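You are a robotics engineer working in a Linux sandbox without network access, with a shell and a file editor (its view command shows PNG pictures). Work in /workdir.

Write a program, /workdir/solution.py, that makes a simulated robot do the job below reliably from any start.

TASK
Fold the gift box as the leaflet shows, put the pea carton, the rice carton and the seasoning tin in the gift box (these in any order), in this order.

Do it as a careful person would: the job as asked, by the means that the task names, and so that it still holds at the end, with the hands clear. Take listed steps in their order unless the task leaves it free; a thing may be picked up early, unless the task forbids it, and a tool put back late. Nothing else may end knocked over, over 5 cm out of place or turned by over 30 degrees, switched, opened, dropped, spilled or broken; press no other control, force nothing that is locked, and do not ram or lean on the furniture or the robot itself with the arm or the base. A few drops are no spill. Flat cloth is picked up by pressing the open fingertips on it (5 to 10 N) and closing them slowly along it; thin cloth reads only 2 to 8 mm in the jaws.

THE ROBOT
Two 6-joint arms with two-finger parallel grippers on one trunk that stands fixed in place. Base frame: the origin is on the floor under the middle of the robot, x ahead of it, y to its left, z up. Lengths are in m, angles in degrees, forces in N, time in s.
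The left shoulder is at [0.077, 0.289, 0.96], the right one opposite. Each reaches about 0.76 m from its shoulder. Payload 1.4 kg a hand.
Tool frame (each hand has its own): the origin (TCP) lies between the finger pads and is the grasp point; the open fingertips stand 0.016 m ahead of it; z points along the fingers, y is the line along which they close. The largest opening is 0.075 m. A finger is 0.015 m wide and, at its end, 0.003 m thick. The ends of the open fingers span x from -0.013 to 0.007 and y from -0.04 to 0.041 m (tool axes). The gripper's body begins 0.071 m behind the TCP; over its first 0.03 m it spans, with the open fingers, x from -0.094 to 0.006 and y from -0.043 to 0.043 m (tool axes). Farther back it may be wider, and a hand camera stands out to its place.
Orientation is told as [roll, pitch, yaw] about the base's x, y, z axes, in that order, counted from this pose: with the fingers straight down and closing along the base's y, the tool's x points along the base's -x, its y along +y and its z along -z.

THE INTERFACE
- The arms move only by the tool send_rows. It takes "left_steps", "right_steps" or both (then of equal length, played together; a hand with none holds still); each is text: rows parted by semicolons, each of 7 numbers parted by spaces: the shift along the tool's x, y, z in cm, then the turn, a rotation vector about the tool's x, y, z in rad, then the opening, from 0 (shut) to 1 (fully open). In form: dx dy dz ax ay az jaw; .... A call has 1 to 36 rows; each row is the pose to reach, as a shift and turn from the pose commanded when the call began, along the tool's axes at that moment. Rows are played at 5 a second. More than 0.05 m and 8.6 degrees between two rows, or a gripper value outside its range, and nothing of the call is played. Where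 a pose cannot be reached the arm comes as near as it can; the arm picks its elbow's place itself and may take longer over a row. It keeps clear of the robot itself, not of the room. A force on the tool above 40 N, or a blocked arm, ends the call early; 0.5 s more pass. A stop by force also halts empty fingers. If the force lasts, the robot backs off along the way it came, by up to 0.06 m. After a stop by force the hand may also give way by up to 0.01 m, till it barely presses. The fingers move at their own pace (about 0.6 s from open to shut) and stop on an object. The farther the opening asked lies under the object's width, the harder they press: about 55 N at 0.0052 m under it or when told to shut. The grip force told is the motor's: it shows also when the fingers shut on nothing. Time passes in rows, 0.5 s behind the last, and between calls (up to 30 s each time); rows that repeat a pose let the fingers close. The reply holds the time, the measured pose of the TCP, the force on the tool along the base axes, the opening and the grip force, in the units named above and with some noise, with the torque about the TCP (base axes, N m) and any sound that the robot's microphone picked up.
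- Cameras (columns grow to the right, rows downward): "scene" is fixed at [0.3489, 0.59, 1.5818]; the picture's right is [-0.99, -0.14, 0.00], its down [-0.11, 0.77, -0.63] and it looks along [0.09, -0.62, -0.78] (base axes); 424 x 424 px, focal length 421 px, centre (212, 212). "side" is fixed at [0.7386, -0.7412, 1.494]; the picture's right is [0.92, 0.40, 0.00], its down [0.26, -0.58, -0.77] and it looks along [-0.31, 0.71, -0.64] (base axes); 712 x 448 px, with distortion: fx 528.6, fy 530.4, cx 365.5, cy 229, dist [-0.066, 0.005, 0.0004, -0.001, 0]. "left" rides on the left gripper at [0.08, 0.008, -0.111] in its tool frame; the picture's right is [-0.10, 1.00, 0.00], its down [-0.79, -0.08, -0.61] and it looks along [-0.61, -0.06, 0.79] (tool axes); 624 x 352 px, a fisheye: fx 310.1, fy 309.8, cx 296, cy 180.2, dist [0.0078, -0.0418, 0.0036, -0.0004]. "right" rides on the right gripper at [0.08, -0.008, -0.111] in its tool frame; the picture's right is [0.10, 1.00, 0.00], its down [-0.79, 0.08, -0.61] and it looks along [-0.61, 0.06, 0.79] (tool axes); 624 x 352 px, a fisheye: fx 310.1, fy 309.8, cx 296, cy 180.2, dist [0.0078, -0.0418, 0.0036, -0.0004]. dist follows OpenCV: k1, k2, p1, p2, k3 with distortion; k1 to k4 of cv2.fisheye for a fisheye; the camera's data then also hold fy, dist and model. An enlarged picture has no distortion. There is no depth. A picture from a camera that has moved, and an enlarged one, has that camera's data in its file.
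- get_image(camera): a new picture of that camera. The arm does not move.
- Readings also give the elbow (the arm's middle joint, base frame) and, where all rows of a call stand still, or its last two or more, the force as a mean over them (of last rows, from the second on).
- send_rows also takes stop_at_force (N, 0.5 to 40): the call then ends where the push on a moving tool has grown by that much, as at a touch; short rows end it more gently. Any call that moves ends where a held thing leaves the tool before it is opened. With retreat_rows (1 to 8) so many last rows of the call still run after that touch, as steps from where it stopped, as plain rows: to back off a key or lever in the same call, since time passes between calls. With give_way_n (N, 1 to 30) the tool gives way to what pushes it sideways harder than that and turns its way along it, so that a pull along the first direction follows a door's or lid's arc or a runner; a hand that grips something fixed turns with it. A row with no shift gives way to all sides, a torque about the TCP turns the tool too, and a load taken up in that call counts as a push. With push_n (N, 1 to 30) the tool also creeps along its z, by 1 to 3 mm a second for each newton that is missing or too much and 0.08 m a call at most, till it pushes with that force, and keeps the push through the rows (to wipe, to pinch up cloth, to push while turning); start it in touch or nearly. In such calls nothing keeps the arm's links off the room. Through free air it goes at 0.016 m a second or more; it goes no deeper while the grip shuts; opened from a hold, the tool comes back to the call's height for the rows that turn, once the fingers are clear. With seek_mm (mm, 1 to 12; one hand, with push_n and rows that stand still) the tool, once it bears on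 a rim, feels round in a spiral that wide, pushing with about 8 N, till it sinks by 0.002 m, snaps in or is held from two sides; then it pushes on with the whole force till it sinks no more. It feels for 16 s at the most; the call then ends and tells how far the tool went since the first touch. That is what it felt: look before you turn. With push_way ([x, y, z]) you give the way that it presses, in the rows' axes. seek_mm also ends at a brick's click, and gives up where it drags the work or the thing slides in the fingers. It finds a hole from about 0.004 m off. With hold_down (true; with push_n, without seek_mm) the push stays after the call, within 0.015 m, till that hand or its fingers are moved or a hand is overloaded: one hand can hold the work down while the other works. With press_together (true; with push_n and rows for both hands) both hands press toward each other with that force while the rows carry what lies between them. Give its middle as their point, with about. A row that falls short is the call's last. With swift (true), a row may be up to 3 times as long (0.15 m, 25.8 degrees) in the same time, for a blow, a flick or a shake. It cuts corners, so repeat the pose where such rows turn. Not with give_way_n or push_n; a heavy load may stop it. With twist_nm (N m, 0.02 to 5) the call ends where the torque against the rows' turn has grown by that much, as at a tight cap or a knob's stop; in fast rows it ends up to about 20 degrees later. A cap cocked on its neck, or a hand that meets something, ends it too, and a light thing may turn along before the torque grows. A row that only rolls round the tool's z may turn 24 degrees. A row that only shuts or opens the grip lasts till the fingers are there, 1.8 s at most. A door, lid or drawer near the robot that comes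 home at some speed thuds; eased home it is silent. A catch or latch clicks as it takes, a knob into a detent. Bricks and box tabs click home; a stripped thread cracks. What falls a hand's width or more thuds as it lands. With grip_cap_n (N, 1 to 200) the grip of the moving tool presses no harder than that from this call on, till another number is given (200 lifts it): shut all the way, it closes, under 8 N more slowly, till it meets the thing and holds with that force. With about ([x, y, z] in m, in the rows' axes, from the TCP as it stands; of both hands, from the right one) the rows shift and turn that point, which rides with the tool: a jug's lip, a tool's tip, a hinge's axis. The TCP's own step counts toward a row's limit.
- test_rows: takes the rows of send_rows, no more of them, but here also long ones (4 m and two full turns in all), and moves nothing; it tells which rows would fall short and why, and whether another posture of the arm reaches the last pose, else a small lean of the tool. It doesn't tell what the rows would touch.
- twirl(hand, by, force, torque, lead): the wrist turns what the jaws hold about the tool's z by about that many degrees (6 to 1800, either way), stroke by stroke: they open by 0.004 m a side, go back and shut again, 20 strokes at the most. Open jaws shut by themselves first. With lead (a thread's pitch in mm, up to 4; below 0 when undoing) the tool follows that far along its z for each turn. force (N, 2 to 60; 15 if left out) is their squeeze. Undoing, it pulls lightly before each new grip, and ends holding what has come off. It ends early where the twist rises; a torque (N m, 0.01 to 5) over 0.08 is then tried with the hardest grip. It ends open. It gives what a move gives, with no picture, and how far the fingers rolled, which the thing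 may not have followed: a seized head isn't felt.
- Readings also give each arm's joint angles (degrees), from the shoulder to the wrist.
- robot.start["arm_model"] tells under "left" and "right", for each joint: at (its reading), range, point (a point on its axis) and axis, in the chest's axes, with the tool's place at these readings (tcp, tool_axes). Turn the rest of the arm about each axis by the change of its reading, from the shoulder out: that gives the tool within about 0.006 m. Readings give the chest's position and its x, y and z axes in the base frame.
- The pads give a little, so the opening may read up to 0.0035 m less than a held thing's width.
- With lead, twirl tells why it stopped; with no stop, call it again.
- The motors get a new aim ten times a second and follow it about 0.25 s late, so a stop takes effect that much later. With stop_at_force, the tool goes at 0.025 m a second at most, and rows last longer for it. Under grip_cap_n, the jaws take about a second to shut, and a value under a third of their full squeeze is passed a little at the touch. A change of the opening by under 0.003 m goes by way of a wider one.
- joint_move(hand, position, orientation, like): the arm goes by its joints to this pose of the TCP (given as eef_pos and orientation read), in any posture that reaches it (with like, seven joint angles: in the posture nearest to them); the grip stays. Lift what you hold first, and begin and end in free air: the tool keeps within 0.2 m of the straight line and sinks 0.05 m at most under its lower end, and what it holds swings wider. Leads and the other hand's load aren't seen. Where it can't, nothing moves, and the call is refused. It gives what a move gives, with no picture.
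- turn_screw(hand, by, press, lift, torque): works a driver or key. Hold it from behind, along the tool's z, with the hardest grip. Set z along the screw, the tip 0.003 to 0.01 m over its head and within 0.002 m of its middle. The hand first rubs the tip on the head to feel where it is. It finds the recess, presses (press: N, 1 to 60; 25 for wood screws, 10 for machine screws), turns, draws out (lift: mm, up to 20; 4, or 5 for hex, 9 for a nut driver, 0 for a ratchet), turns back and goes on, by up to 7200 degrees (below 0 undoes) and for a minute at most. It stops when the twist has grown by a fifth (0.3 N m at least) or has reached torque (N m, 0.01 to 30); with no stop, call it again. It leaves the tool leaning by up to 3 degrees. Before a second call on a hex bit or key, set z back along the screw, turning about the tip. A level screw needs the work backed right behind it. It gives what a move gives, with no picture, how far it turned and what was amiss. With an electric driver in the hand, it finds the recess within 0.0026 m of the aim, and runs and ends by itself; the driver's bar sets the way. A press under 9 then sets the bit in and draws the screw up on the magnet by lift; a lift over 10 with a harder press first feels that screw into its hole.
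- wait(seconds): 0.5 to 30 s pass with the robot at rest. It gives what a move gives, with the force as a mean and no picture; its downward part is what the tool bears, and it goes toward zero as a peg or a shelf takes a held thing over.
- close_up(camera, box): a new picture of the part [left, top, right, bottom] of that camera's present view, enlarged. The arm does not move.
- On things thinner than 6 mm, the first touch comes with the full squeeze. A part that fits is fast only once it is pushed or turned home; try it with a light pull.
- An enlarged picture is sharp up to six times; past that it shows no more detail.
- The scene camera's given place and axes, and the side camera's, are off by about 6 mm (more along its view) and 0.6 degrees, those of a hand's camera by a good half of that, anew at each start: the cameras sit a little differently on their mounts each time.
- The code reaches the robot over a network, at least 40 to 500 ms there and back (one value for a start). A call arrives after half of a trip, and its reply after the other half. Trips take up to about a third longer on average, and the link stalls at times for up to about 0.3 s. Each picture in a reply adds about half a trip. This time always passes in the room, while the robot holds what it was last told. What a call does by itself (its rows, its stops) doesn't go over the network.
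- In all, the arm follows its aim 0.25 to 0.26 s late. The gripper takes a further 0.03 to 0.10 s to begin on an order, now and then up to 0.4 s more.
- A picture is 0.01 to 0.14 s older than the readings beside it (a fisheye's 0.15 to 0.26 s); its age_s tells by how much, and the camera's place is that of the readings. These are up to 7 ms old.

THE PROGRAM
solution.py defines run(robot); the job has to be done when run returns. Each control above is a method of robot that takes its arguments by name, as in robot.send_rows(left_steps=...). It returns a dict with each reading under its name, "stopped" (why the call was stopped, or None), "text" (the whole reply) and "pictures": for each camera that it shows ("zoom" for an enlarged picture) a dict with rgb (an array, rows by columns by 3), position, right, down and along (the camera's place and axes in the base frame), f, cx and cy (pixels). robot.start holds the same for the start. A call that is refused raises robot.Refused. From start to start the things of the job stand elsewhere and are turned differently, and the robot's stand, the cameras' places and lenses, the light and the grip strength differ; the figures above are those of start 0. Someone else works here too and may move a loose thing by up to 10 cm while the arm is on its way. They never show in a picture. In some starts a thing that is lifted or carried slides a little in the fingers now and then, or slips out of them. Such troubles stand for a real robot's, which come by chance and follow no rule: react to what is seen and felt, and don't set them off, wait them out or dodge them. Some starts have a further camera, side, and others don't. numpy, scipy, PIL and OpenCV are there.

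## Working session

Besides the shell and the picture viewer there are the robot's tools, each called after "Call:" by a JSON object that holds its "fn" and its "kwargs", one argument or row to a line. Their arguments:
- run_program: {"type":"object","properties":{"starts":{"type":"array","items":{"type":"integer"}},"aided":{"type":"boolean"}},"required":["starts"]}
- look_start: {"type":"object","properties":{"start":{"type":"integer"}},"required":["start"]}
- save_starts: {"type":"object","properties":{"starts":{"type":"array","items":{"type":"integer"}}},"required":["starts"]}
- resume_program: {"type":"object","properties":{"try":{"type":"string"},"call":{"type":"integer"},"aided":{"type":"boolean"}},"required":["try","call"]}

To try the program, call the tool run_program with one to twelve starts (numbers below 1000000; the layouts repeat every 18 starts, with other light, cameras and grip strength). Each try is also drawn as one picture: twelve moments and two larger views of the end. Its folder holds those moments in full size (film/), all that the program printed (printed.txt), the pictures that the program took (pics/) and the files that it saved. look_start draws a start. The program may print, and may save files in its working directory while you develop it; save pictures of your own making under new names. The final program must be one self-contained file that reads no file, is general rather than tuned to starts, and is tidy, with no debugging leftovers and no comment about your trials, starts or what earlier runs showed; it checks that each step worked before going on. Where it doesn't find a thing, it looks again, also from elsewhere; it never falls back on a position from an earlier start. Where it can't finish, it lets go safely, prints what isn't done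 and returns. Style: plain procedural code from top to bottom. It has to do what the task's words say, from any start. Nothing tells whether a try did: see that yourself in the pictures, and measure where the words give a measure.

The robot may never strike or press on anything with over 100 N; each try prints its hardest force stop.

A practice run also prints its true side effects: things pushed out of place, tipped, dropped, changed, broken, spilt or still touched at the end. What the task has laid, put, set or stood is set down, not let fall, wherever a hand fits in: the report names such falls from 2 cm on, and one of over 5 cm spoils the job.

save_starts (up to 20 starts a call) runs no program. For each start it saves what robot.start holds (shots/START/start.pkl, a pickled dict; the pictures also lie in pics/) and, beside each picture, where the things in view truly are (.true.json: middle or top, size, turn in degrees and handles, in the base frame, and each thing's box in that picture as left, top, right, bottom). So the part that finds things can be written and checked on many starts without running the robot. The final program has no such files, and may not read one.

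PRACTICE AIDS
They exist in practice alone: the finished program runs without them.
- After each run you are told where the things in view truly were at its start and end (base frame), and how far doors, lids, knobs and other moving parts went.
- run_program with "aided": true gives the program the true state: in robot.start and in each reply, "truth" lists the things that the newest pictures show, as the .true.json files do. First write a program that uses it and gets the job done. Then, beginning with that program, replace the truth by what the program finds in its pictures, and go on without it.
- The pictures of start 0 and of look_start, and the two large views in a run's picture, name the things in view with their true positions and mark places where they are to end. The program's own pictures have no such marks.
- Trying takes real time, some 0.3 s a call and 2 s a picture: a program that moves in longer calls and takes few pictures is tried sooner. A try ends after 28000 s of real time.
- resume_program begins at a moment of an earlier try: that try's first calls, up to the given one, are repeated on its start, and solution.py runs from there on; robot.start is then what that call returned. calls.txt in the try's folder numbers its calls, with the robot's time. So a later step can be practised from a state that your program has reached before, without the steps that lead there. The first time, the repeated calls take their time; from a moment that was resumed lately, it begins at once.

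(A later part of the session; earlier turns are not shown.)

```bash
cd /workdir && cat src/a_base.py && cat mk.sh sm.sh sq.sh st.sh
```

```text
"""Fold the gift box as its leaflet shows, then set the two cartons and the tin in it.

Lengths are in mm, angles in degrees, poses are 4 x 4 matrices. The box frame lies on the table
under the middle of the box's floor, with Y along the box and Z up.
"""
from types import SimpleNamespace

import cv2
import numpy as np
from scipy.spatial.transform import Rotation

HANDS = ('left', 'right')
OPEN = 75.0                                     # widest opening of the jaws
TIP = np.array([0.0, 0.0, 16.0])                # between the fingertips, in the tool frame
UP = np.array([0.0, 0.0, 1.0])
DOWN = np.diag([-1.0, 1.0, -1.0])               # tool axes at roll = pitch = yaw = 0
JOINTS = [0, 1, 3, 4, 5, 6]                     # the joints that move, of the seven that are read
STIFFNESS = np.array([80, 80, 80, 10, 10, 10])  # of those joints, N m / rad

S = SimpleNamespace()                           # the robot and what is known of the scene
inv = np.linalg.inv


class Trouble(Exception):
    """A step did not work, even after retries."""


# ---------------------------------------------------------------- geometry

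def vec(*values):
    return np.array(values, float)


def sin(angle):
    return np.sin(np.radians(angle))


def cos(angle):
    return np.cos(np.radians(angle))


def wrap(angle, period=360):
    return (angle + period / 2) % period - period / 2


def spin(axis, angle):
    """Rotation matrix about 'x', 'y' or 'z'."""
    i, j = {'x': (1, 2), 'y': (2, 0), 'z': (0, 1)}[axis]
    R = np.eye(3)
    R[i, i] = R[j, j] = cos(angle)
    R[j, i], R[i, j] = sin(angle), -sin(angle)
    return R


def frame(R=None, p=(0, 0, 0)):
    T = np.eye(4)
    T[:3, 3] = p
    if R is not None:
        T[:3, :3] = R
    return T


def shift(x=0, y=0, z=0):
    return frame(p=(x, y, z))


def turn(axis, angle):
    return frame(spin(axis, angle))


def apply(T, points):
    return np.asarray(points, float) @ T[:3, :3].T + T[:3, 3]


def about(R, pivot):
    return frame(R, pivot - R @ pivot)


def rotvec(R):
    return Rotation.from_matrix(R).as_rotvec(degrees=True)


def rotmat(v):
    return Rotation.from_rotvec(v, degrees=True).as_matrix()


def heading(T):
    """Direction of a level frame's Y axis, counted from the base's x."""
    return np.degrees(np.arctan2(T[1, 1], T[0, 1]))


def level_frame(x, y, direction):
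    return frame(spin('z', direction - 90), (x, y, S.table))


# ---------------------------------------------------------------- arm model

def forward(hand, q):
    """Tool pose and Jacobian (mm and rad for each rad) at these joint angles."""
    model = S.model[hand]
    T = shift(*S.chest)
    points, axes = [], []
    for joint, angle in zip(JOINTS, q):
        point, axis = 1000 * vec(*model['point'][joint]), vec(*model['axis'][joint])
        axis /= np.linalg.norm(axis)
        points.append(apply(T, point))
        axes.append(T[:3, :3] @ axis)
        T = T @ about(rotmat(axis * (angle - model['at'][joint])), point)
    T = T @ frame(rotmat(rotvec(np.array(model['tool_axes']).T)), 1000 * vec(*model['tcp']))
    return T, np.vstack([np.cross(axes, T[:3, 3] - points).T, np.transpose(axes)])


def joints_for(hand, T):
    q = vec(*S.reply[hand + '_joint angles'])[JOINTS]
    scale = vec(.001, .001, .001, 1, 1, 1)
    for _ in range(40):
        now, J = forward(hand, q)
        error = np.r_[T[:3, 3] - now[:3, 3], np.radians(rotvec(T[:3, :3] @ now[:3, :3].T))] * scale
        if np.abs(error).max() < 1e-5:
            break
        J = J * scale[:, None]
        step = np.degrees(np.linalg.solve(J.T @ J + 1e-5 * np.eye(6), J.T @ error))
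        q += step * min(1, 20 / np.abs(step).max())
    return q


def room(hand, *poses):
    """The least distance of a joint from its limits in these poses; below 0 if out of reach or at the trunk."""
    limits, least = np.array(S.model[hand]['range'])[JOINTS], 99
    for T in poses:
        q = joints_for(hand, T)
        if np.abs(forward(hand, q)[0] - T).max() > 0.05:
            return -99
        camera, wrist = apply(T, [(80, 0, -111), (-44, 0, -131)])[:, 0]
        least = min(least, *wrap(q) - limits[:, 0], *limits[:, 1] - wrap(q), camera - 180, wrist - 230)
    return least


def loaded(hand, T, force, at=TIP):
    """The command that makes the soft arm, standing at T, exert this force at a point of the tool."""
    q = joints_for(hand, T)
    torque = forward(hand, q)[1].T @ np.r_[force, np.cross(T[:3, :3] @ at, force)] / 1000
    return forward(hand, q + np.degrees(torque / STIFFNESS))[0]


# ---------------------------------------------------------------- moving

def measured(hand):
    R = Rotation.from_euler('xyz', S.reply[hand + '_orientation'], degrees=True).as_matrix()
    return frame(R @ DOWN, 1000 * vec(*S.reply[hand + '_eef_pos']))


def opening(hand):
    return 1000 * S.reply[hand + '_opening']


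def take_reply(reply):
    S.reply = reply
    dbg_reply(reply)
    S.clicks += sum(line.count('click') for line in reply['text'].splitlines() if line.startswith('heard'))
    if reply.get('stopped'):
        S.aim = {hand: measured(hand) for hand in HANDS}
    return reply.get('stopped')


def wait(seconds):
    take_reply(S.robot.wait(seconds=seconds))


def travel(hand, goal):
    """Through free air, by the joints. The hand leans about its fingertips where the pose is out of reach."""
    leans = [vec(x, y, 0) for x in range(-30, 31, 10) for y in range(-30, 31, 10)]
    for lean in sorted(leans, key=np.linalg.norm):
        T = about(rotmat(lean), apply(goal, TIP)) @ goal
        if room(hand, T) > 1:
            angles = Rotation.from_matrix(T[:3, :3] @ DOWN).as_euler('xyz', degrees=True)
            try:
                reply = S.robot.joint_move(hand=hand, position=(T[:3, 3] / 1000).tolist(), orientation=angles.tolist())
            except S.robot.Refused:
                dbg('refused %s %s %s room %.0f' % (hand, T[:3, 3], angles, room(hand, T)))
                continue
            if lean.any(): dbg('leaned %s %s' % (lean, T[:3, 3]))  # dbg
            S.aim[hand] = T
            return take_reply(reply)
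    raise Trouble('the %s hand cannot get where it should' % hand)


def move(hand, *poses, jaw=None, step=25, rate=7, rest=0, **options):
    """Straight through these poses, in rows of at most step mm and rate degrees. Tells why it stopped.

    jaw is one opening, or one for each pose."""
    poses = poses or [S.aim[hand]]
    rows, last = [], S.aim[hand]
    for T, width in zip(poses, np.broadcast_to(S.jaw[hand] if jaw is None else jaw, len(poses))):
        way, twist = T[:3, 3] - last[:3, 3], rotvec(last[:3, :3].T @ T[:3, :3])
        count = int(max(np.linalg.norm(way) / step, np.linalg.norm(twist) / rate) - 1e-6) + 1
        rows += [(frame(last[:3, :3] @ rotmat(twist * k / count), last[:3, 3] + way * k / count), width)
                 for k in range(1, count + 1)]
        last = T
    rows += rows[-1:] * rest
    for first in range(0, len(rows), 36):
        part = rows[first:first + 36]
        steps = [(inv(S.aim[hand]) @ T, width) for T, width in part]
        text = ';'.join(' '.join('%.4f' % v for v in (*D[:3, 3] / 10, *np.radians(rotvec(D[:3, :3])), width / OPEN))
                        for D, width in steps)
        S.aim[hand], S.jaw[hand] = part[-1]
        stopped = take_reply(S.robot.send_rows(**{hand + '_steps': text}, **options))
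        if stopped:
            return stopped
    return None


def arrive(hand, T, **options):
    """Move to T in free air and take out what the soft joints lag behind."""
    stopped = move(hand, T, **options)
    if not stopped:
        now = measured(hand)
        way, twist = T[:3, 3] - now[:3, 3], rotvec(T[:3, :3] @ now[:3, :3].T)
        if 1 < np.linalg.norm(way) < 15:
            stopped = move(hand, frame(rotmat(0.7 * twist) @ T[:3, :3], T[:3, 3] + 0.8 * way))
    return stopped


def grip(hand, force=200):
    move(hand, jaw=0, grip_cap_n=force)
    return opening(hand)


def spread(hand, width=OPEN):
    if S.jaw[hand] != width:
        move(hand, jaw=width, grip_cap_n=200)


def relax(hand):
    """Take the load off a hand where it stands."""
    move(hand, measured(hand), step=10, rate=3)


def rise(hand, height):
    move(hand, shift(z=height) @ S.aim[hand])


# ---------------------------------------------------------------- poses in the box frame

def axes(closing, lean=0, pitch=0):
    """Fingers down with the tool's y heading this way from the box's X; lean lifts the +y finger."""
    return spin('z', closing - 90) @ spin('x', lean) @ DOWN @ spin('y', pitch)


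def finger(side, width):
    """The inner face of one fingertip, in the tool frame."""
    return TIP + vec(0, side * width / 2, 0)


def command(hand, T):
    """What the arm has to read when its tool truly is at T."""
    return frame(S.tilt[hand].T @ T[:3, :3], apply(T, TIP) + UP * S.height_error[hand]) @ shift(*-TIP)


def actual(hand):
    """Where the tool truly is."""
    T = measured(hand)
    return frame(S.tilt[hand] @ T[:3, :3], apply(T, TIP) - UP * S.height_error[hand]) @ shift(*-TIP)


def in_box(hand):
    return inv(S.box) @ actual(hand)


def pose(hand, point, R, at=TIP, force=None):
    """The command that puts a point of the tool at a point of the box frame, pressing with a force."""
    T = command(hand, S.box @ frame(R, point) @ shift(*-at))
    return T if force is None else loaded(hand, T, S.box[:3, :3] @ force, at)


def press(hand, at, force):
    """Press straight down with a point of the tool, from the pose in which the hand now stands."""
    return move(hand, loaded(hand, measured(hand), -UP * force, at), step=6, rate=3, rest=1)


def land(hand, point, R, force, at=TIP):
    """Set both fingertips down, the point between them here, and let the wrist settle on them."""
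    arrive(hand, pose(hand, point + UP * 10, R))
    move(hand, pose(hand, point, R), pose(hand, point, R, force=-UP * force), step=6, rate=3)
    press(hand, at, force)
    dbg('land2', hand)
    error = apply(in_box(hand), TIP)[2] - point[2]
    if not -22 < error < 12:
        raise Trouble('the %s hand did not come down where it should' % hand)
    S.height_error[hand] += error
    return in_box(hand)
#!/bin/bash
# mk.sh part... : dev build
cd /workdir; cat src/a_base.py src/b_model.py src/c_drag.py src/d_walls.py src/e_ends.py src/f_goods.py src/g_main.py $(for f in "$@"; do echo src/$f.py; done) src/z_dbg.py > solution.py; python3 -m py_compile solution.py
#!/bin/bash
# sm.sh runprefix : one-line story of each start
for d in runs/$1_start*; do echo "== $d"; awk '$2=="pinch"{printf "P%s ",$1} $2=="land2"{l=$1} $2=="drag"&&l{printf "D%s ",l;l=0} $2=="over"{printf "W%s ",$1} $2=="ear"&&$3=="over"{printf "e%s ",$1} $2=="ear"&&$3!="over"{printf "g"} $2=="carry"{printf "C%s ",$1} $2=="under"{printf "U%s ",$1} $2=="squeezed"{printf "Q "} $2=="top"{printf "T "} $2=="gripped"&&$4=="r"{printf "G%s ",$1} $2=="down"{printf "down%s ",$3} $2=="packed"{printf "%s",substr($0,6,70)} $2=="TROUBLE"||$2=="GAVE"{s=$0; sub(/\|.*/,"",s); printf "\n  [%s] ",s} $2=="SAVE"{printf "S%s ",$1} $1=="!!"{s=substr($0,9,60); sub(/the force on the tool passed its/,"",s); printf "<%s> ",s} $2=="leaned"{printf "L "} $2=="refused"{printf "R "}' $d/log.txt; echo; done
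#!/bin/bash
# sq.sh run start from to [pattern] : the roll of an end, compact
./el.sh runs/$1_start$2 $3 $4 | grep -E "${5:-fit|under|lowered|upright|swept|squeezed|pushed|!!|TROUBLE}" | sed -E 's/ \| l tip//; s/\| r tip.* o[0-9.]+//; s/ e\+\+=[0-9]+//; s/ E\+=(89|90|91)//; s/ lean / L/; s/ t0//; s/(\.[0-9]+)//g; s/[+]=/ /g; s/ d\[[^]]*\]//; s/heard: //' | cut -c1-90
#!/bin/bash
# st.sh state.pkl|fit.pkl -> src/state.py holding STATE
python3 - "$1" <<'PY'
import sys,pickle,base64
d=pickle.load(open(sys.argv[1],'rb'))
if 'pic' in d: d=d['S']
d.pop('dbgcam',None)
open('/workdir/src/state.py','w').write("STATE = '%s'\n"%base64.b64encode(pickle.dumps(d)).decode())
PY
```

```bash
cd /workdir && cat src/b_model.py src/c_drag.py
```

```text
# ---------------------------------------------------------------- the box and how it looks

HALF_WIDTH, HALF_LENGTH, WALL, CARD = 69, 113, 53, 3
EAR_HINGE = 110
SIDES = (1, -1)
WOOD = np.array([0.2, -0.33])                   # the table's tint in white light
CREASES = ([(kind, s) for kind in ('wall', 'end', 'top', 'inner') for s in SIDES]
           + [('ear', s, e) for s in SIDES for e in SIDES])


def rectangle(x0, x1, y0, y1):
    return [(x0, y0), (x1, y0), (x1, y1), (x0, y1)]


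def panels(angles):
    """The frame (in the box frame) and the outline of every panel at these crease angles."""
    floor = shift(z=CARD / 2)
    parts = [(floor, rectangle(-HALF_WIDTH, HALF_WIDTH, -HALF_LENGTH, HALF_LENGTH))]
    for s in SIDES:
        wall = floor @ np.diag([s, 1, 1, 1]) @ shift(HALF_WIDTH) @ turn('y', -angles['wall', s])
        parts.append((wall, rectangle(0, WALL, -EAR_HINGE, EAR_HINGE)))
        for e in SIDES:
            ear = wall @ np.diag([1, e, 1, 1]) @ shift(y=EAR_HINGE) @ turn('x', angles['ear', s, e])
            parts.append((ear, [(4.5, 0), (51.6, 0), (49.6, 37), (37, 64), (5, 64)]))
        end = floor @ np.diag([1, s, 1, 1]) @ shift(y=HALF_LENGTH) @ turn('x', angles['end', s])
        top = end @ shift(y=WALL) @ turn('x', angles['top', s])
        inner = top @ shift(y=7) @ turn('x', angles['inner', s])
        parts += [(end, rectangle(-HALF_WIDTH, HALF_WIDTH, 0, WALL)), (top, rectangle(-66, 66, 0, 7)),
                  (inner, [(-66, 0), (66, 0), (64, 51), (-64, 51)])]
    return [(T, np.array(outline, float)) for T, outline in parts]


def pixels(picture, points):
    """Where points, given in the camera's frame, show in its picture."""
    x, y, z = np.moveaxis(points, -1, 0)
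    if picture.get('model') == 'fisheye':
        radius = np.hypot(x, y) + 1e-9
        theta = np.arctan2(radius, z)
        bent = theta * np.polyval([*picture['dist'][::-1], 1], theta ** 2)
        u, v = np.where(theta < 1.3, bent, 9) / radius * np.array([x, y])
    else:
        u, v = np.array([x, y]) / np.maximum(z, 1e-3)
        if 'dist' in picture:
            k1, k2, p1, p2, k3 = picture['dist']
            r2 = np.minimum(u * u + v * v, 3)
            gain = np.polyval([k3, k2, k1, 1], r2)
            u, v = (u * gain + 2 * p1 * u * v + p2 * (r2 + 2 * u * u),
                    v * gain + 2 * p2 * u * v + p1 * (r2 + 2 * v * v))
    return np.stack([picture['cx'] + picture['f'] * u, picture['cy'] + picture.get('fy', picture['f']) * v], -1) - 0.5


def colours(picture, uv):
    """Smoothed colours at pixel positions (a grid of them); nan outside the picture."""
    uv = np.clip(uv, -9, 9999).astype(np.float32)
    return cv2.remap(picture['smooth'], uv[..., 0], uv[..., 1], cv2.INTER_LINEAR, borderValue=(np.nan,) * 3)


def redness(rgb):
    """About 0.65 on the card and 0 or less on wood and on grey, in sun and shade."""
    return np.log(rgb[..., 0] * rgb[..., 2] / rgb[..., 1] ** 2)


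def tint(rgb):
    return np.log(rgb[..., [0, 2]] / rgb[..., 1:2])


def prepare(camera, picture):
    R = rotmat(rotvec(np.array([picture['right'], picture['down'], picture['along']]).T))
    place = frame(R, 1000 * vec(*picture['position'])) @ shift(*S.mount.get(camera, ()))
    smooth = (cv2.GaussianBlur(picture['rgb'].astype(np.float32), (0, 0), 0.7) + 4) * S.gains.get(camera, 1)
    red = smooth[redness(smooth) > 0.5]
    return dict(picture, pose=place, smooth=smooth, card=np.median(red, 0) if len(red) > 200 else vec(160, 60, 60))


def photograph(camera):
    reply = S.robot.get_image(camera=camera)
    dbg_reply(reply)
    return prepare(camera, reply['pictures'][camera])


def white_balance(picture):
    """The gains that give the table, the warmer half of what shows where it is, its usual colour."""
    x, y = np.meshgrid(np.arange(310, 520, 10), np.arange(-500, 500, 10))
    rgb = colours(picture, pixels(picture, apply(inv(picture['pose']), np.dstack([x, y, 0 * x + S.table]))))
    tints = tint(rgb[redness(rgb) < 0.25])
    warmth = tints[:, 0] - tints[:, 1]
    red, blue = np.exp(WOOD - np.median(tints[warmth >= np.median(warmth)], 0))
    return np.float32([red, 1, blue])


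def find_fingertip(picture, uv, side):
    """The pixel of the dark fingertip that is expected near uv; None without a light background."""
    u, v = np.round(uv).astype(int)
    patch = cv2.resize(picture['smooth'][v - 18:v + 44, u - 30:u + 31, 0], None, fx=4, fy=4,
                       interpolation=cv2.INTER_CUBIC)
    row, column = 4 * 54, 4 * (30 + 10 * side)
    dark = np.median(patch[row - 8:row + 8, column - 8:column + 8])
    light = np.median(patch[:40, 60:180])
    labels = cv2.connectedComponents((patch < (dark + light) / 2).astype(np.uint8))[1]
    rows, columns = np.nonzero(labels == labels[row, column])
    if light < 1.4 * dark or rows.min() < 4:
        return None
    return vec(u - 30, v - 18) + (vec(columns[rows < rows.min() + 12].mean(), rows.min()) + 0.5) / 4 - 0.5


def calibrate_mount(hand):
    """Find how the hand's camera sits from where it sees its own open fingertips."""
    if hand in S.mount:
        return
    picture = photograph(hand)
    tips = apply(inv(picture['pose']) @ measured(hand), [(6.2, 39.4 * side, 16) for side in SIDES])
    seen = [find_fingertip(picture, uv, side) for uv, side in zip(pixels(picture, tips), SIDES)]
    if any(uv is None for uv in seen):
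        return
    J = np.array([(pixels(picture, tips - e) - pixels(picture, tips)).ravel() for e in np.eye(3)]).T
    error = (np.array(seen) - pixels(picture, tips)).ravel()
    offset = np.linalg.solve(J.T @ J + np.eye(3) / 30, J.T @ error)
    dbg('mount %s %s %s' % (hand, offset.round(1), (J @ offset - error).round(1)))
    if np.abs(J @ offset - error).max() < 2 and np.linalg.norm(offset) < 18:
        S.mount[hand] = offset


def on_panels(parts, index, local):
    T = np.array([part[0] for part in parts])[index]
    return np.einsum('nij,nj->ni', T[:, :3, :3], local) + T[:, :3, 3]


def hits_card(parts, eye, points):
    """Whether the rays from the eye through these points meet any panel."""
    hit = np.zeros(len(points), bool)
    for T, outline in parts:
        start = apply(inv(T), eye)
        ray = apply(inv(T), points) - start
        edge = np.roll(outline, -1, 0) - outline
        for z in (-CARD / 2, 0, CARD / 2):
            reach = (z - start[2]) / np.where(abs(ray[:, 2]) < 1e-9, 1e-9, ray[:, 2])
            spot = (start[:2] + reach[:, None] * ray[:, :2])[:, None] - outline
            hit |= (reach > 0) & (edge[:, 0] * spot[..., 1] >= edge[:, 1] * spot[..., 0]).all(1)
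    return hit


def silhouette(picture, box, parts):
    """Points of the box's outline in a picture: panel, place on it, pixel, outward normal, weight."""
    view = inv(picture['pose']) @ box
    eye = inv(view)[:3, 3]
    rows = []
    for i, (T, outline) in enumerate(parts):
        own = apply(inv(T), eye)
        for p, q in zip(outline, np.roll(outline, -1, 0)):
            count = max(1, int(np.linalg.norm(q - p) / 5))
            along = (q - p) / np.linalg.norm(q - p)
            out = vec(along[1], -along[0])
            face = -np.sign(own[2] * (out @ (own[:2] - p)))
            rows += [(i, *(p + (k + 0.5) / count * (q - p)), face * CARD / 2, *along, 0, *out, face, np.sign(own[2]))
                     for k in range(count)]
    rows = np.array(rows)
    index, local = rows[:, 0].astype(int), rows[:, 1:4]
    points = on_panels(parts, index, local)
    along, out = (on_panels(parts, index, local + rows[:, k:k + 3]) - points for k in (4, 7))
    across = np.cross(along, points - eye)
    across *= (np.sign((across * out).sum(1)) / (np.linalg.norm(across, axis=1) + 1e-9))[:, None]
    pixel = np.linalg.norm(points - eye, axis=1, keepdims=True) / picture['f']
    keep = ~hits_card(parts, eye, points + across * pixel) & ~hits_card(parts, eye, points + 4 * across * pixel)
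    local[:, 2] = rows[:, 10] * CARD / 2        # the cut edges are brown: the red ends on the near face
    points = on_panels(parts, index, local)
    uv = pixels(picture, apply(view, points))
    tangent = pixels(picture, apply(view, points + along)) - uv
    length = np.linalg.norm(tangent, axis=1) + 1e-9
    normal = tangent[:, ::-1] * [1, -1] / length[:, None]
    normal *= np.sign(((pixels(picture, apply(view, points + across)) - uv) * normal).sum(1))[:, None]
    keep &= (uv > 3).all(1) & (uv < vec(*picture['rgb'].shape[1::-1]) - 4).all(1)
    return index[keep], local[keep], uv[keep], normal[keep], np.minimum(1, 1.25 * length[keep])


def find_edges(picture, uv, normal, reach):
    """How far along each normal the card's red ends on something lighter; nan where it does not."""
    steps = np.arange(-reach - 4, reach + 12.1)
    rgb = colours(picture, uv[:, None] + steps[None, :, None] * normal[:, None])
    k = np.arange(3, len(steps) - 12)
    goes_on = np.any([redness(rgb[:, k + d] + rgb[:, k + d + 1]) > 0.35 for d in (6, 8, 10)], 0)
    inside, outside = (rgb[:, k - 2] + rgb[:, k - 1]) / 2, (rgb[:, k + 2] + rgb[:, k + 3]) / 2
    before, after = ((rgb[:, k + d] - (inside + outside) / 2) @ [1, -2, 1] for d in (0, 1))
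    edge = ((redness(inside) > 0.4) & (redness(inside) - redness(outside) > 0.45) & (redness(outside) < 0.3)
            & (outside[..., 1] > 1.15 * inside[..., 1]) & (before >= 0) & (after < 0) & ~goes_on)
    at = np.where(edge, steps[k] + before / np.where(edge, before - after, 1), np.inf)
    nearest = at[np.arange(len(uv)), np.abs(at).argmin(1)]
    return np.where(np.isfinite(nearest), nearest, np.nan)


def fit_box(picture, box, angles, doubt, loose, pivot):
    """Fit the box's pose (doubt: x, y, z, roll, pitch, yaw) and its loose creases to a picture."""
    view = inv(picture['pose'])
    sigma = np.r_[doubt, list(loose.values())]
    x = np.zeros(len(sigma))

    def state(x):
        T = shift(*x[:3]) @ about(rotmat(np.r_[x[3:5], 0]), pivot) @ box @ turn('z', x[5])
        return T, {**angles, **{name: angles[name] + change for name, change in zip(loose, x[6:])}}

    for reach in (36, 30, 24, 18, 12, 8, 5, 3, 3):
        T, now = state(x)
        index, local, uv, normal, weight = silhouette(picture, T, panels(now))
        error = find_edges(picture, uv, normal, reach) if len(uv) else np.zeros(0)
        seen = ~np.isnan(error)
        if seen.sum() < 10:
            return None
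        index, local, uv, normal, weight, error = (v[seen] for v in (index, local, uv, normal, weight, error))
        J = []
        for nudge in 0.01 * np.eye(len(x)):
            T, now = state(x + nudge)
            moved = pixels(picture, apply(view @ T, on_panels(panels(now), index, local)))
            J.append(((moved - uv) * normal).sum(1) / 0.01)
        J, change, scale = np.transpose(J), np.zeros(len(x)), max(0.5, reach / 6)
        for width in scale * vec(3, 3, 1, 1, 1, 1):
            w = weight / (1 + ((error - J @ change) / width) ** 2) / (3 * scale) ** 2
            H = J.T @ (J * w[:, None]) + np.diag(sigma ** -2.0)
            change = np.linalg.solve(H, J.T @ (w * error) - x / sigma ** 2)
        x += change
    T, now = state(x)
    return SimpleNamespace(box=T, angles=now, matched=(abs(error) < 2).sum(), misfit=misfit(picture, T, panels(now)),
                           change=x, doubt=np.sqrt(np.diag(inv(H))))


def misfit(picture, box, parts):
    """The area that shows card where the model has none, or wood where it has some, as a share of the card."""
    view = inv(picture['pose']) @ box
    x, y = np.meshgrid(np.arange(-140, 141, 4), np.arange(-240, 241, 4))
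    ground = np.dstack([x, y, 0 * x])
    shown = card_evidence(picture, pixels(picture, apply(view, ground)))
    mouth = [(shift(z=WALL), np.array(rectangle(-HALF_WIDTH, HALF_WIDTH, -EAR_HINGE, EAR_HINGE)))]
    covered, within = (hits_card(some, inv(view)[:3, 3], ground.reshape(-1, 3)).reshape(x.shape) for some in (parts, mouth))
    return solid(np.where(covered, (shown == -1) & ~within, shown == 1)).sum() / ((shown == 1).sum() + 1)


def solid(mask):
    """A mask without its specks and thin lines."""
    return cv2.morphologyEx(mask.astype(np.uint8), cv2.MORPH_OPEN, np.ones((3, 3), np.uint8))


def card_evidence(picture, uv):
    """1 where pixels show the card, -1 where they show bare wood, else 0 (it may be hidden there)."""
    rgb = colours(picture, uv)
    red, green, blue = np.moveaxis(rgb / picture['card'], -1, 0)
    return (redness(rgb) > 0.45) * 1.0 - ((redness(rgb) < 0.2) & (green > 1.2) & (red > 0.58 * blue))


def search_box(pictures):
    """The level pose in which the box, folded as it now is, best covers the red in these pictures."""
    cell, margin = 6, 45
    x, y = np.meshgrid(np.arange(-150, S.leaflet + 210, cell), np.arange(-450, 900, cell), indexing='ij')
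    points = np.vstack([apply(T, np.c_[0.7 * outline + 0.3 * outline.mean(0), np.zeros(len(outline))])
                        for T, outline in panels(S.angles)]
                       + [[(u, v, CARD) for u in (-60, 0, 60) for v in (-100, -50, 0, 50, 100)]]
                       + [on_panels(panels(S.angles), [i] * 5, np.c_[[46] * 5, np.linspace(-80, 80, 5), [0] * 5])
                          for i in (1, 7)])
    layer = np.round(points[:, 2] / 12).astype(int)
    maps = {k: sum(card_evidence(p, pixels(p, apply(inv(p['pose']), np.dstack([x, y, 0 * x + S.table + 12 * k]))))
                   for p in pictures) for k in set(layer)}
    maps = {k: cv2.GaussianBlur(m, (0, 0), 1.2) for k, m in maps.items()}
    best = (-np.inf, None)
    for direction in heading(S.box) + np.arange(-88, 90, 4):
        steps = np.round(points @ spin('z', direction - 90).T / cell).astype(int)[:, :2] + margin
        score = sum(maps[k][i:i + len(x) - 2 * margin, j:j + x.shape[1] - 2 * margin] for k, (i, j) in zip(layer, steps))
        i, j = np.add(np.unravel_index(score.argmax(), score.shape), margin)
        if score.max() > best[0]:
            best = (score.max(), level_frame(x[i, j], y[i, j], direction))
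    return best[1] if best[0] > 0.3 * len(points) else None


def look(hand, loose={}, guesses=[{}], picture=None, near=None):
    """Measure the box, and with it the hand's own tilt and height error. None if it is not as thought.

    loose tells how unsure some crease angles are; guesses are other angles to begin from."""
    picture = picture or photograph(hand)
    tip = apply(measured(hand), TIP)
    start = about(S.tilt[hand].T, tip) @ shift(z=S.height_error[hand]) @ (S.box if near is None else near)
    fits = [fit_box(picture, start, {**S.angles, **guess}, [15, 15, 5, 2, 2, 5], loose, tip) for guess in guesses]
    merit = lambda fit: fit.matched * (1 - 5 * fit.misfit) + 4 * (fit is fits[0]) - 0.05 * apart(fit.box, start) ** 2
    fit = max(filter(None, fits), key=merit, default=None)
    dbg_fit(picture, fit, loose)
    if fit is None or fit.matched < 30 or fit.misfit > 0.04:
        return None
    S.tilt[hand] = rotmat(np.degrees(np.cross(fit.box[:3, 2], UP)))
    box = about(S.tilt[hand], tip) @ fit.box
    S.height_error[hand] = box[2, 3] - S.table
    S.box, S.angles = level_frame(*box[:2, 3], heading(box)), fit.angles
    return fit


def find_box(hand, loose={}, guesses=[{}], picture=None):
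    """Look for the box afresh, with the fixed cameras too."""
    picture = picture or photograph(hand)
    box = search_box([picture] + [photograph(camera) for camera in S.fixed_cameras])
    return None if box is None else look(hand, loose, guesses, picture, box)


def apart(a, b):
    """How far the ends of the box lie apart in two poses."""
    ends = [(0, HALF_LENGTH * e, 0) for e in SIDES]
    return np.linalg.norm(apply(a, ends) - apply(b, ends), axis=1).max()


def sight(hand, spot, R, loose={}, guesses=[{}]):
    """Hold the hand over this spot of the box and measure the box from there."""
    for lift in (0, 0, 50, 25):
        expected = S.box
        travel(hand, pose(hand, spot + UP * lift, R))
        if (look(hand, loose, guesses) or find_box(hand, loose, guesses)) and apart(expected, S.box) < 40:
            return
    raise Trouble('the box cannot be made out')


def begin(robot):
    S.robot, S.reply = robot, robot.start
    if 'left_eef_pos' not in S.reply: wait(0.5)  # dbg
    S.model = robot.start['arm_model']
    S.chest = 1000 * vec(*S.reply['chest position'])
    S.aim = {hand: measured(hand) for hand in HANDS}
    S.jaw = dict.fromkeys(HANDS, OPEN)
    S.tilt = dict.fromkeys(HANDS, np.eye(3))
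    S.height_error = dict.fromkeys(HANDS, 0.0)
    S.gains, S.mount, S.goods = {}, {}, {}
    S.clicks, S.holding, S.folded, S.packed = 0, False, False, set()
    S.angles = dict.fromkeys(CREASES, 0.0)
    S.table, S.leaflet = 740.0, 650
    S.box = level_frame(400, 200, 90)
    S.fixed_cameras = [name for name in ('scene', 'side') if name in robot.start['pictures']]
    for camera, picture in robot.start['pictures'].items():
        S.gains[camera] = white_balance(prepare(camera, picture))
    dbg_reply(robot.start)


# ---------------------------------------------------------------- sliding the flat blank

def between(start, goal, share):
    return level_frame(*(start[:2, 3] + share * (goal[:2, 3] - start[:2, 3])),
                       heading(start) + share * wrap(heading(goal) - heading(start)))


def drag(hand, goal, load=16):
    """Press both fingertips on the flat card, each on a panel of its own, and slide the box to a pose."""
    start = S.box
    grasps = [(vec(95 * s, 128 * e, CARD), axes(closing)) for s in SIDES for e in SIDES for closing in (90, -90)
              if apply(goal, (95 * s, 128 * e, 0))[0] > S.table_edge + 45]
    spot, R = max(grasps, key=lambda grasp: room(hand, *[between(start, goal, share) @ frame(grasp[1], grasp[0] + TIP)
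                                                        for share in (0, 0.5, 1)]))
    spread(hand)
    sight(hand, spot + UP * 100, R)
    T = land(hand, spot, R, load)
    spot, R = apply(T, TIP), T[:3, :3]
    start, friction = S.box, 0.3
    count = int(max(np.linalg.norm(goal - start) / 12, abs(wrap(heading(goal) - heading(start))) / 4)) + 1
    for first in range(0, count, 4):
        path = []
        for k in range(first + 1, min(first + 4, count) + 1):
            before = apply(S.box, spot)
            S.box = between(start, goal, k / count)
            ahead = spot - apply(inv(S.box), before)
            path.append(pose(hand, spot, R, TIP, load * (friction * ahead / np.linalg.norm(ahead) - UP)))
        stopped = move(hand, *path)
        dbg('drag', hand)
        lag = apply(in_box(hand), TIP) - spot
        if stopped or np.linalg.norm(lag) > 35:
            break
        S.height_error[hand] += lag[2]
        force = S.reply[hand + '_contact_force']
        friction = np.clip(np.hypot(*force[:2]) / max(force[2], 1), 0.2, 0.5)
    S.box = S.box @ shift(*lag[:2])
    relax(hand)
    rise(hand, 90)


def survey_table():
    """Find the blank, and how much free table there is between its front edge and the leaflet."""
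    hand = 'left'
    for x, y, yaw in ((None,) * 3, (330, 200, 0), (380, 330, -60), (380, 100, 0)):
        if x:
            travel(hand, frame(spin('z', yaw) @ DOWN, (x, y, S.table + 220)))
        calibrate_mount(hand)
        if find_box(hand):
            break
    else:
        raise Trouble('the box is not to be seen')
    extent = np.vstack([apply(S.box @ T, np.c_[outline, 0 * outline[:, 0]]) for T, outline in panels(S.angles)])[:, 0]
    travel(hand, frame(spin('z', 90) @ DOWN, (380, 270, S.table + 220)))
    calibrate_mount(hand)
    look(hand)
    picture = sort_pixels(hand)
    x, y = np.meshgrid(np.arange(100, 720, 5), np.arange(180, 480, 10), indexing='ij')
    uv = pixels(picture, apply(inv(picture['pose']), np.dstack([x, y, 0 * x + S.table]))).astype(np.float32)
    free, grey = (cv2.remap(mask.astype(np.uint8), uv[..., 0], uv[..., 1], cv2.INTER_NEAREST).sum(1)
                  for mask in (picture['wood'] | picture['card'], picture[TIN]))
    blocked = x[grey > 2 + 0.2 * free, 0]
    S.table_edge = blocked[blocked < extent.min() + 20].max(initial=100)
    S.leaflet = blocked[blocked > extent.max() - 20].min(initial=720)
    S.turning_spot = (max(min(S.leaflet - 245, 330), S.table_edge + 60, 275), 305)
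    dbg('edge %.0f leaflet %.0f blank %.0f %.0f' % (S.table_edge, S.leaflet, extent.min(), extent.max())); dbg_good(picture, TIN, None, 0)
```

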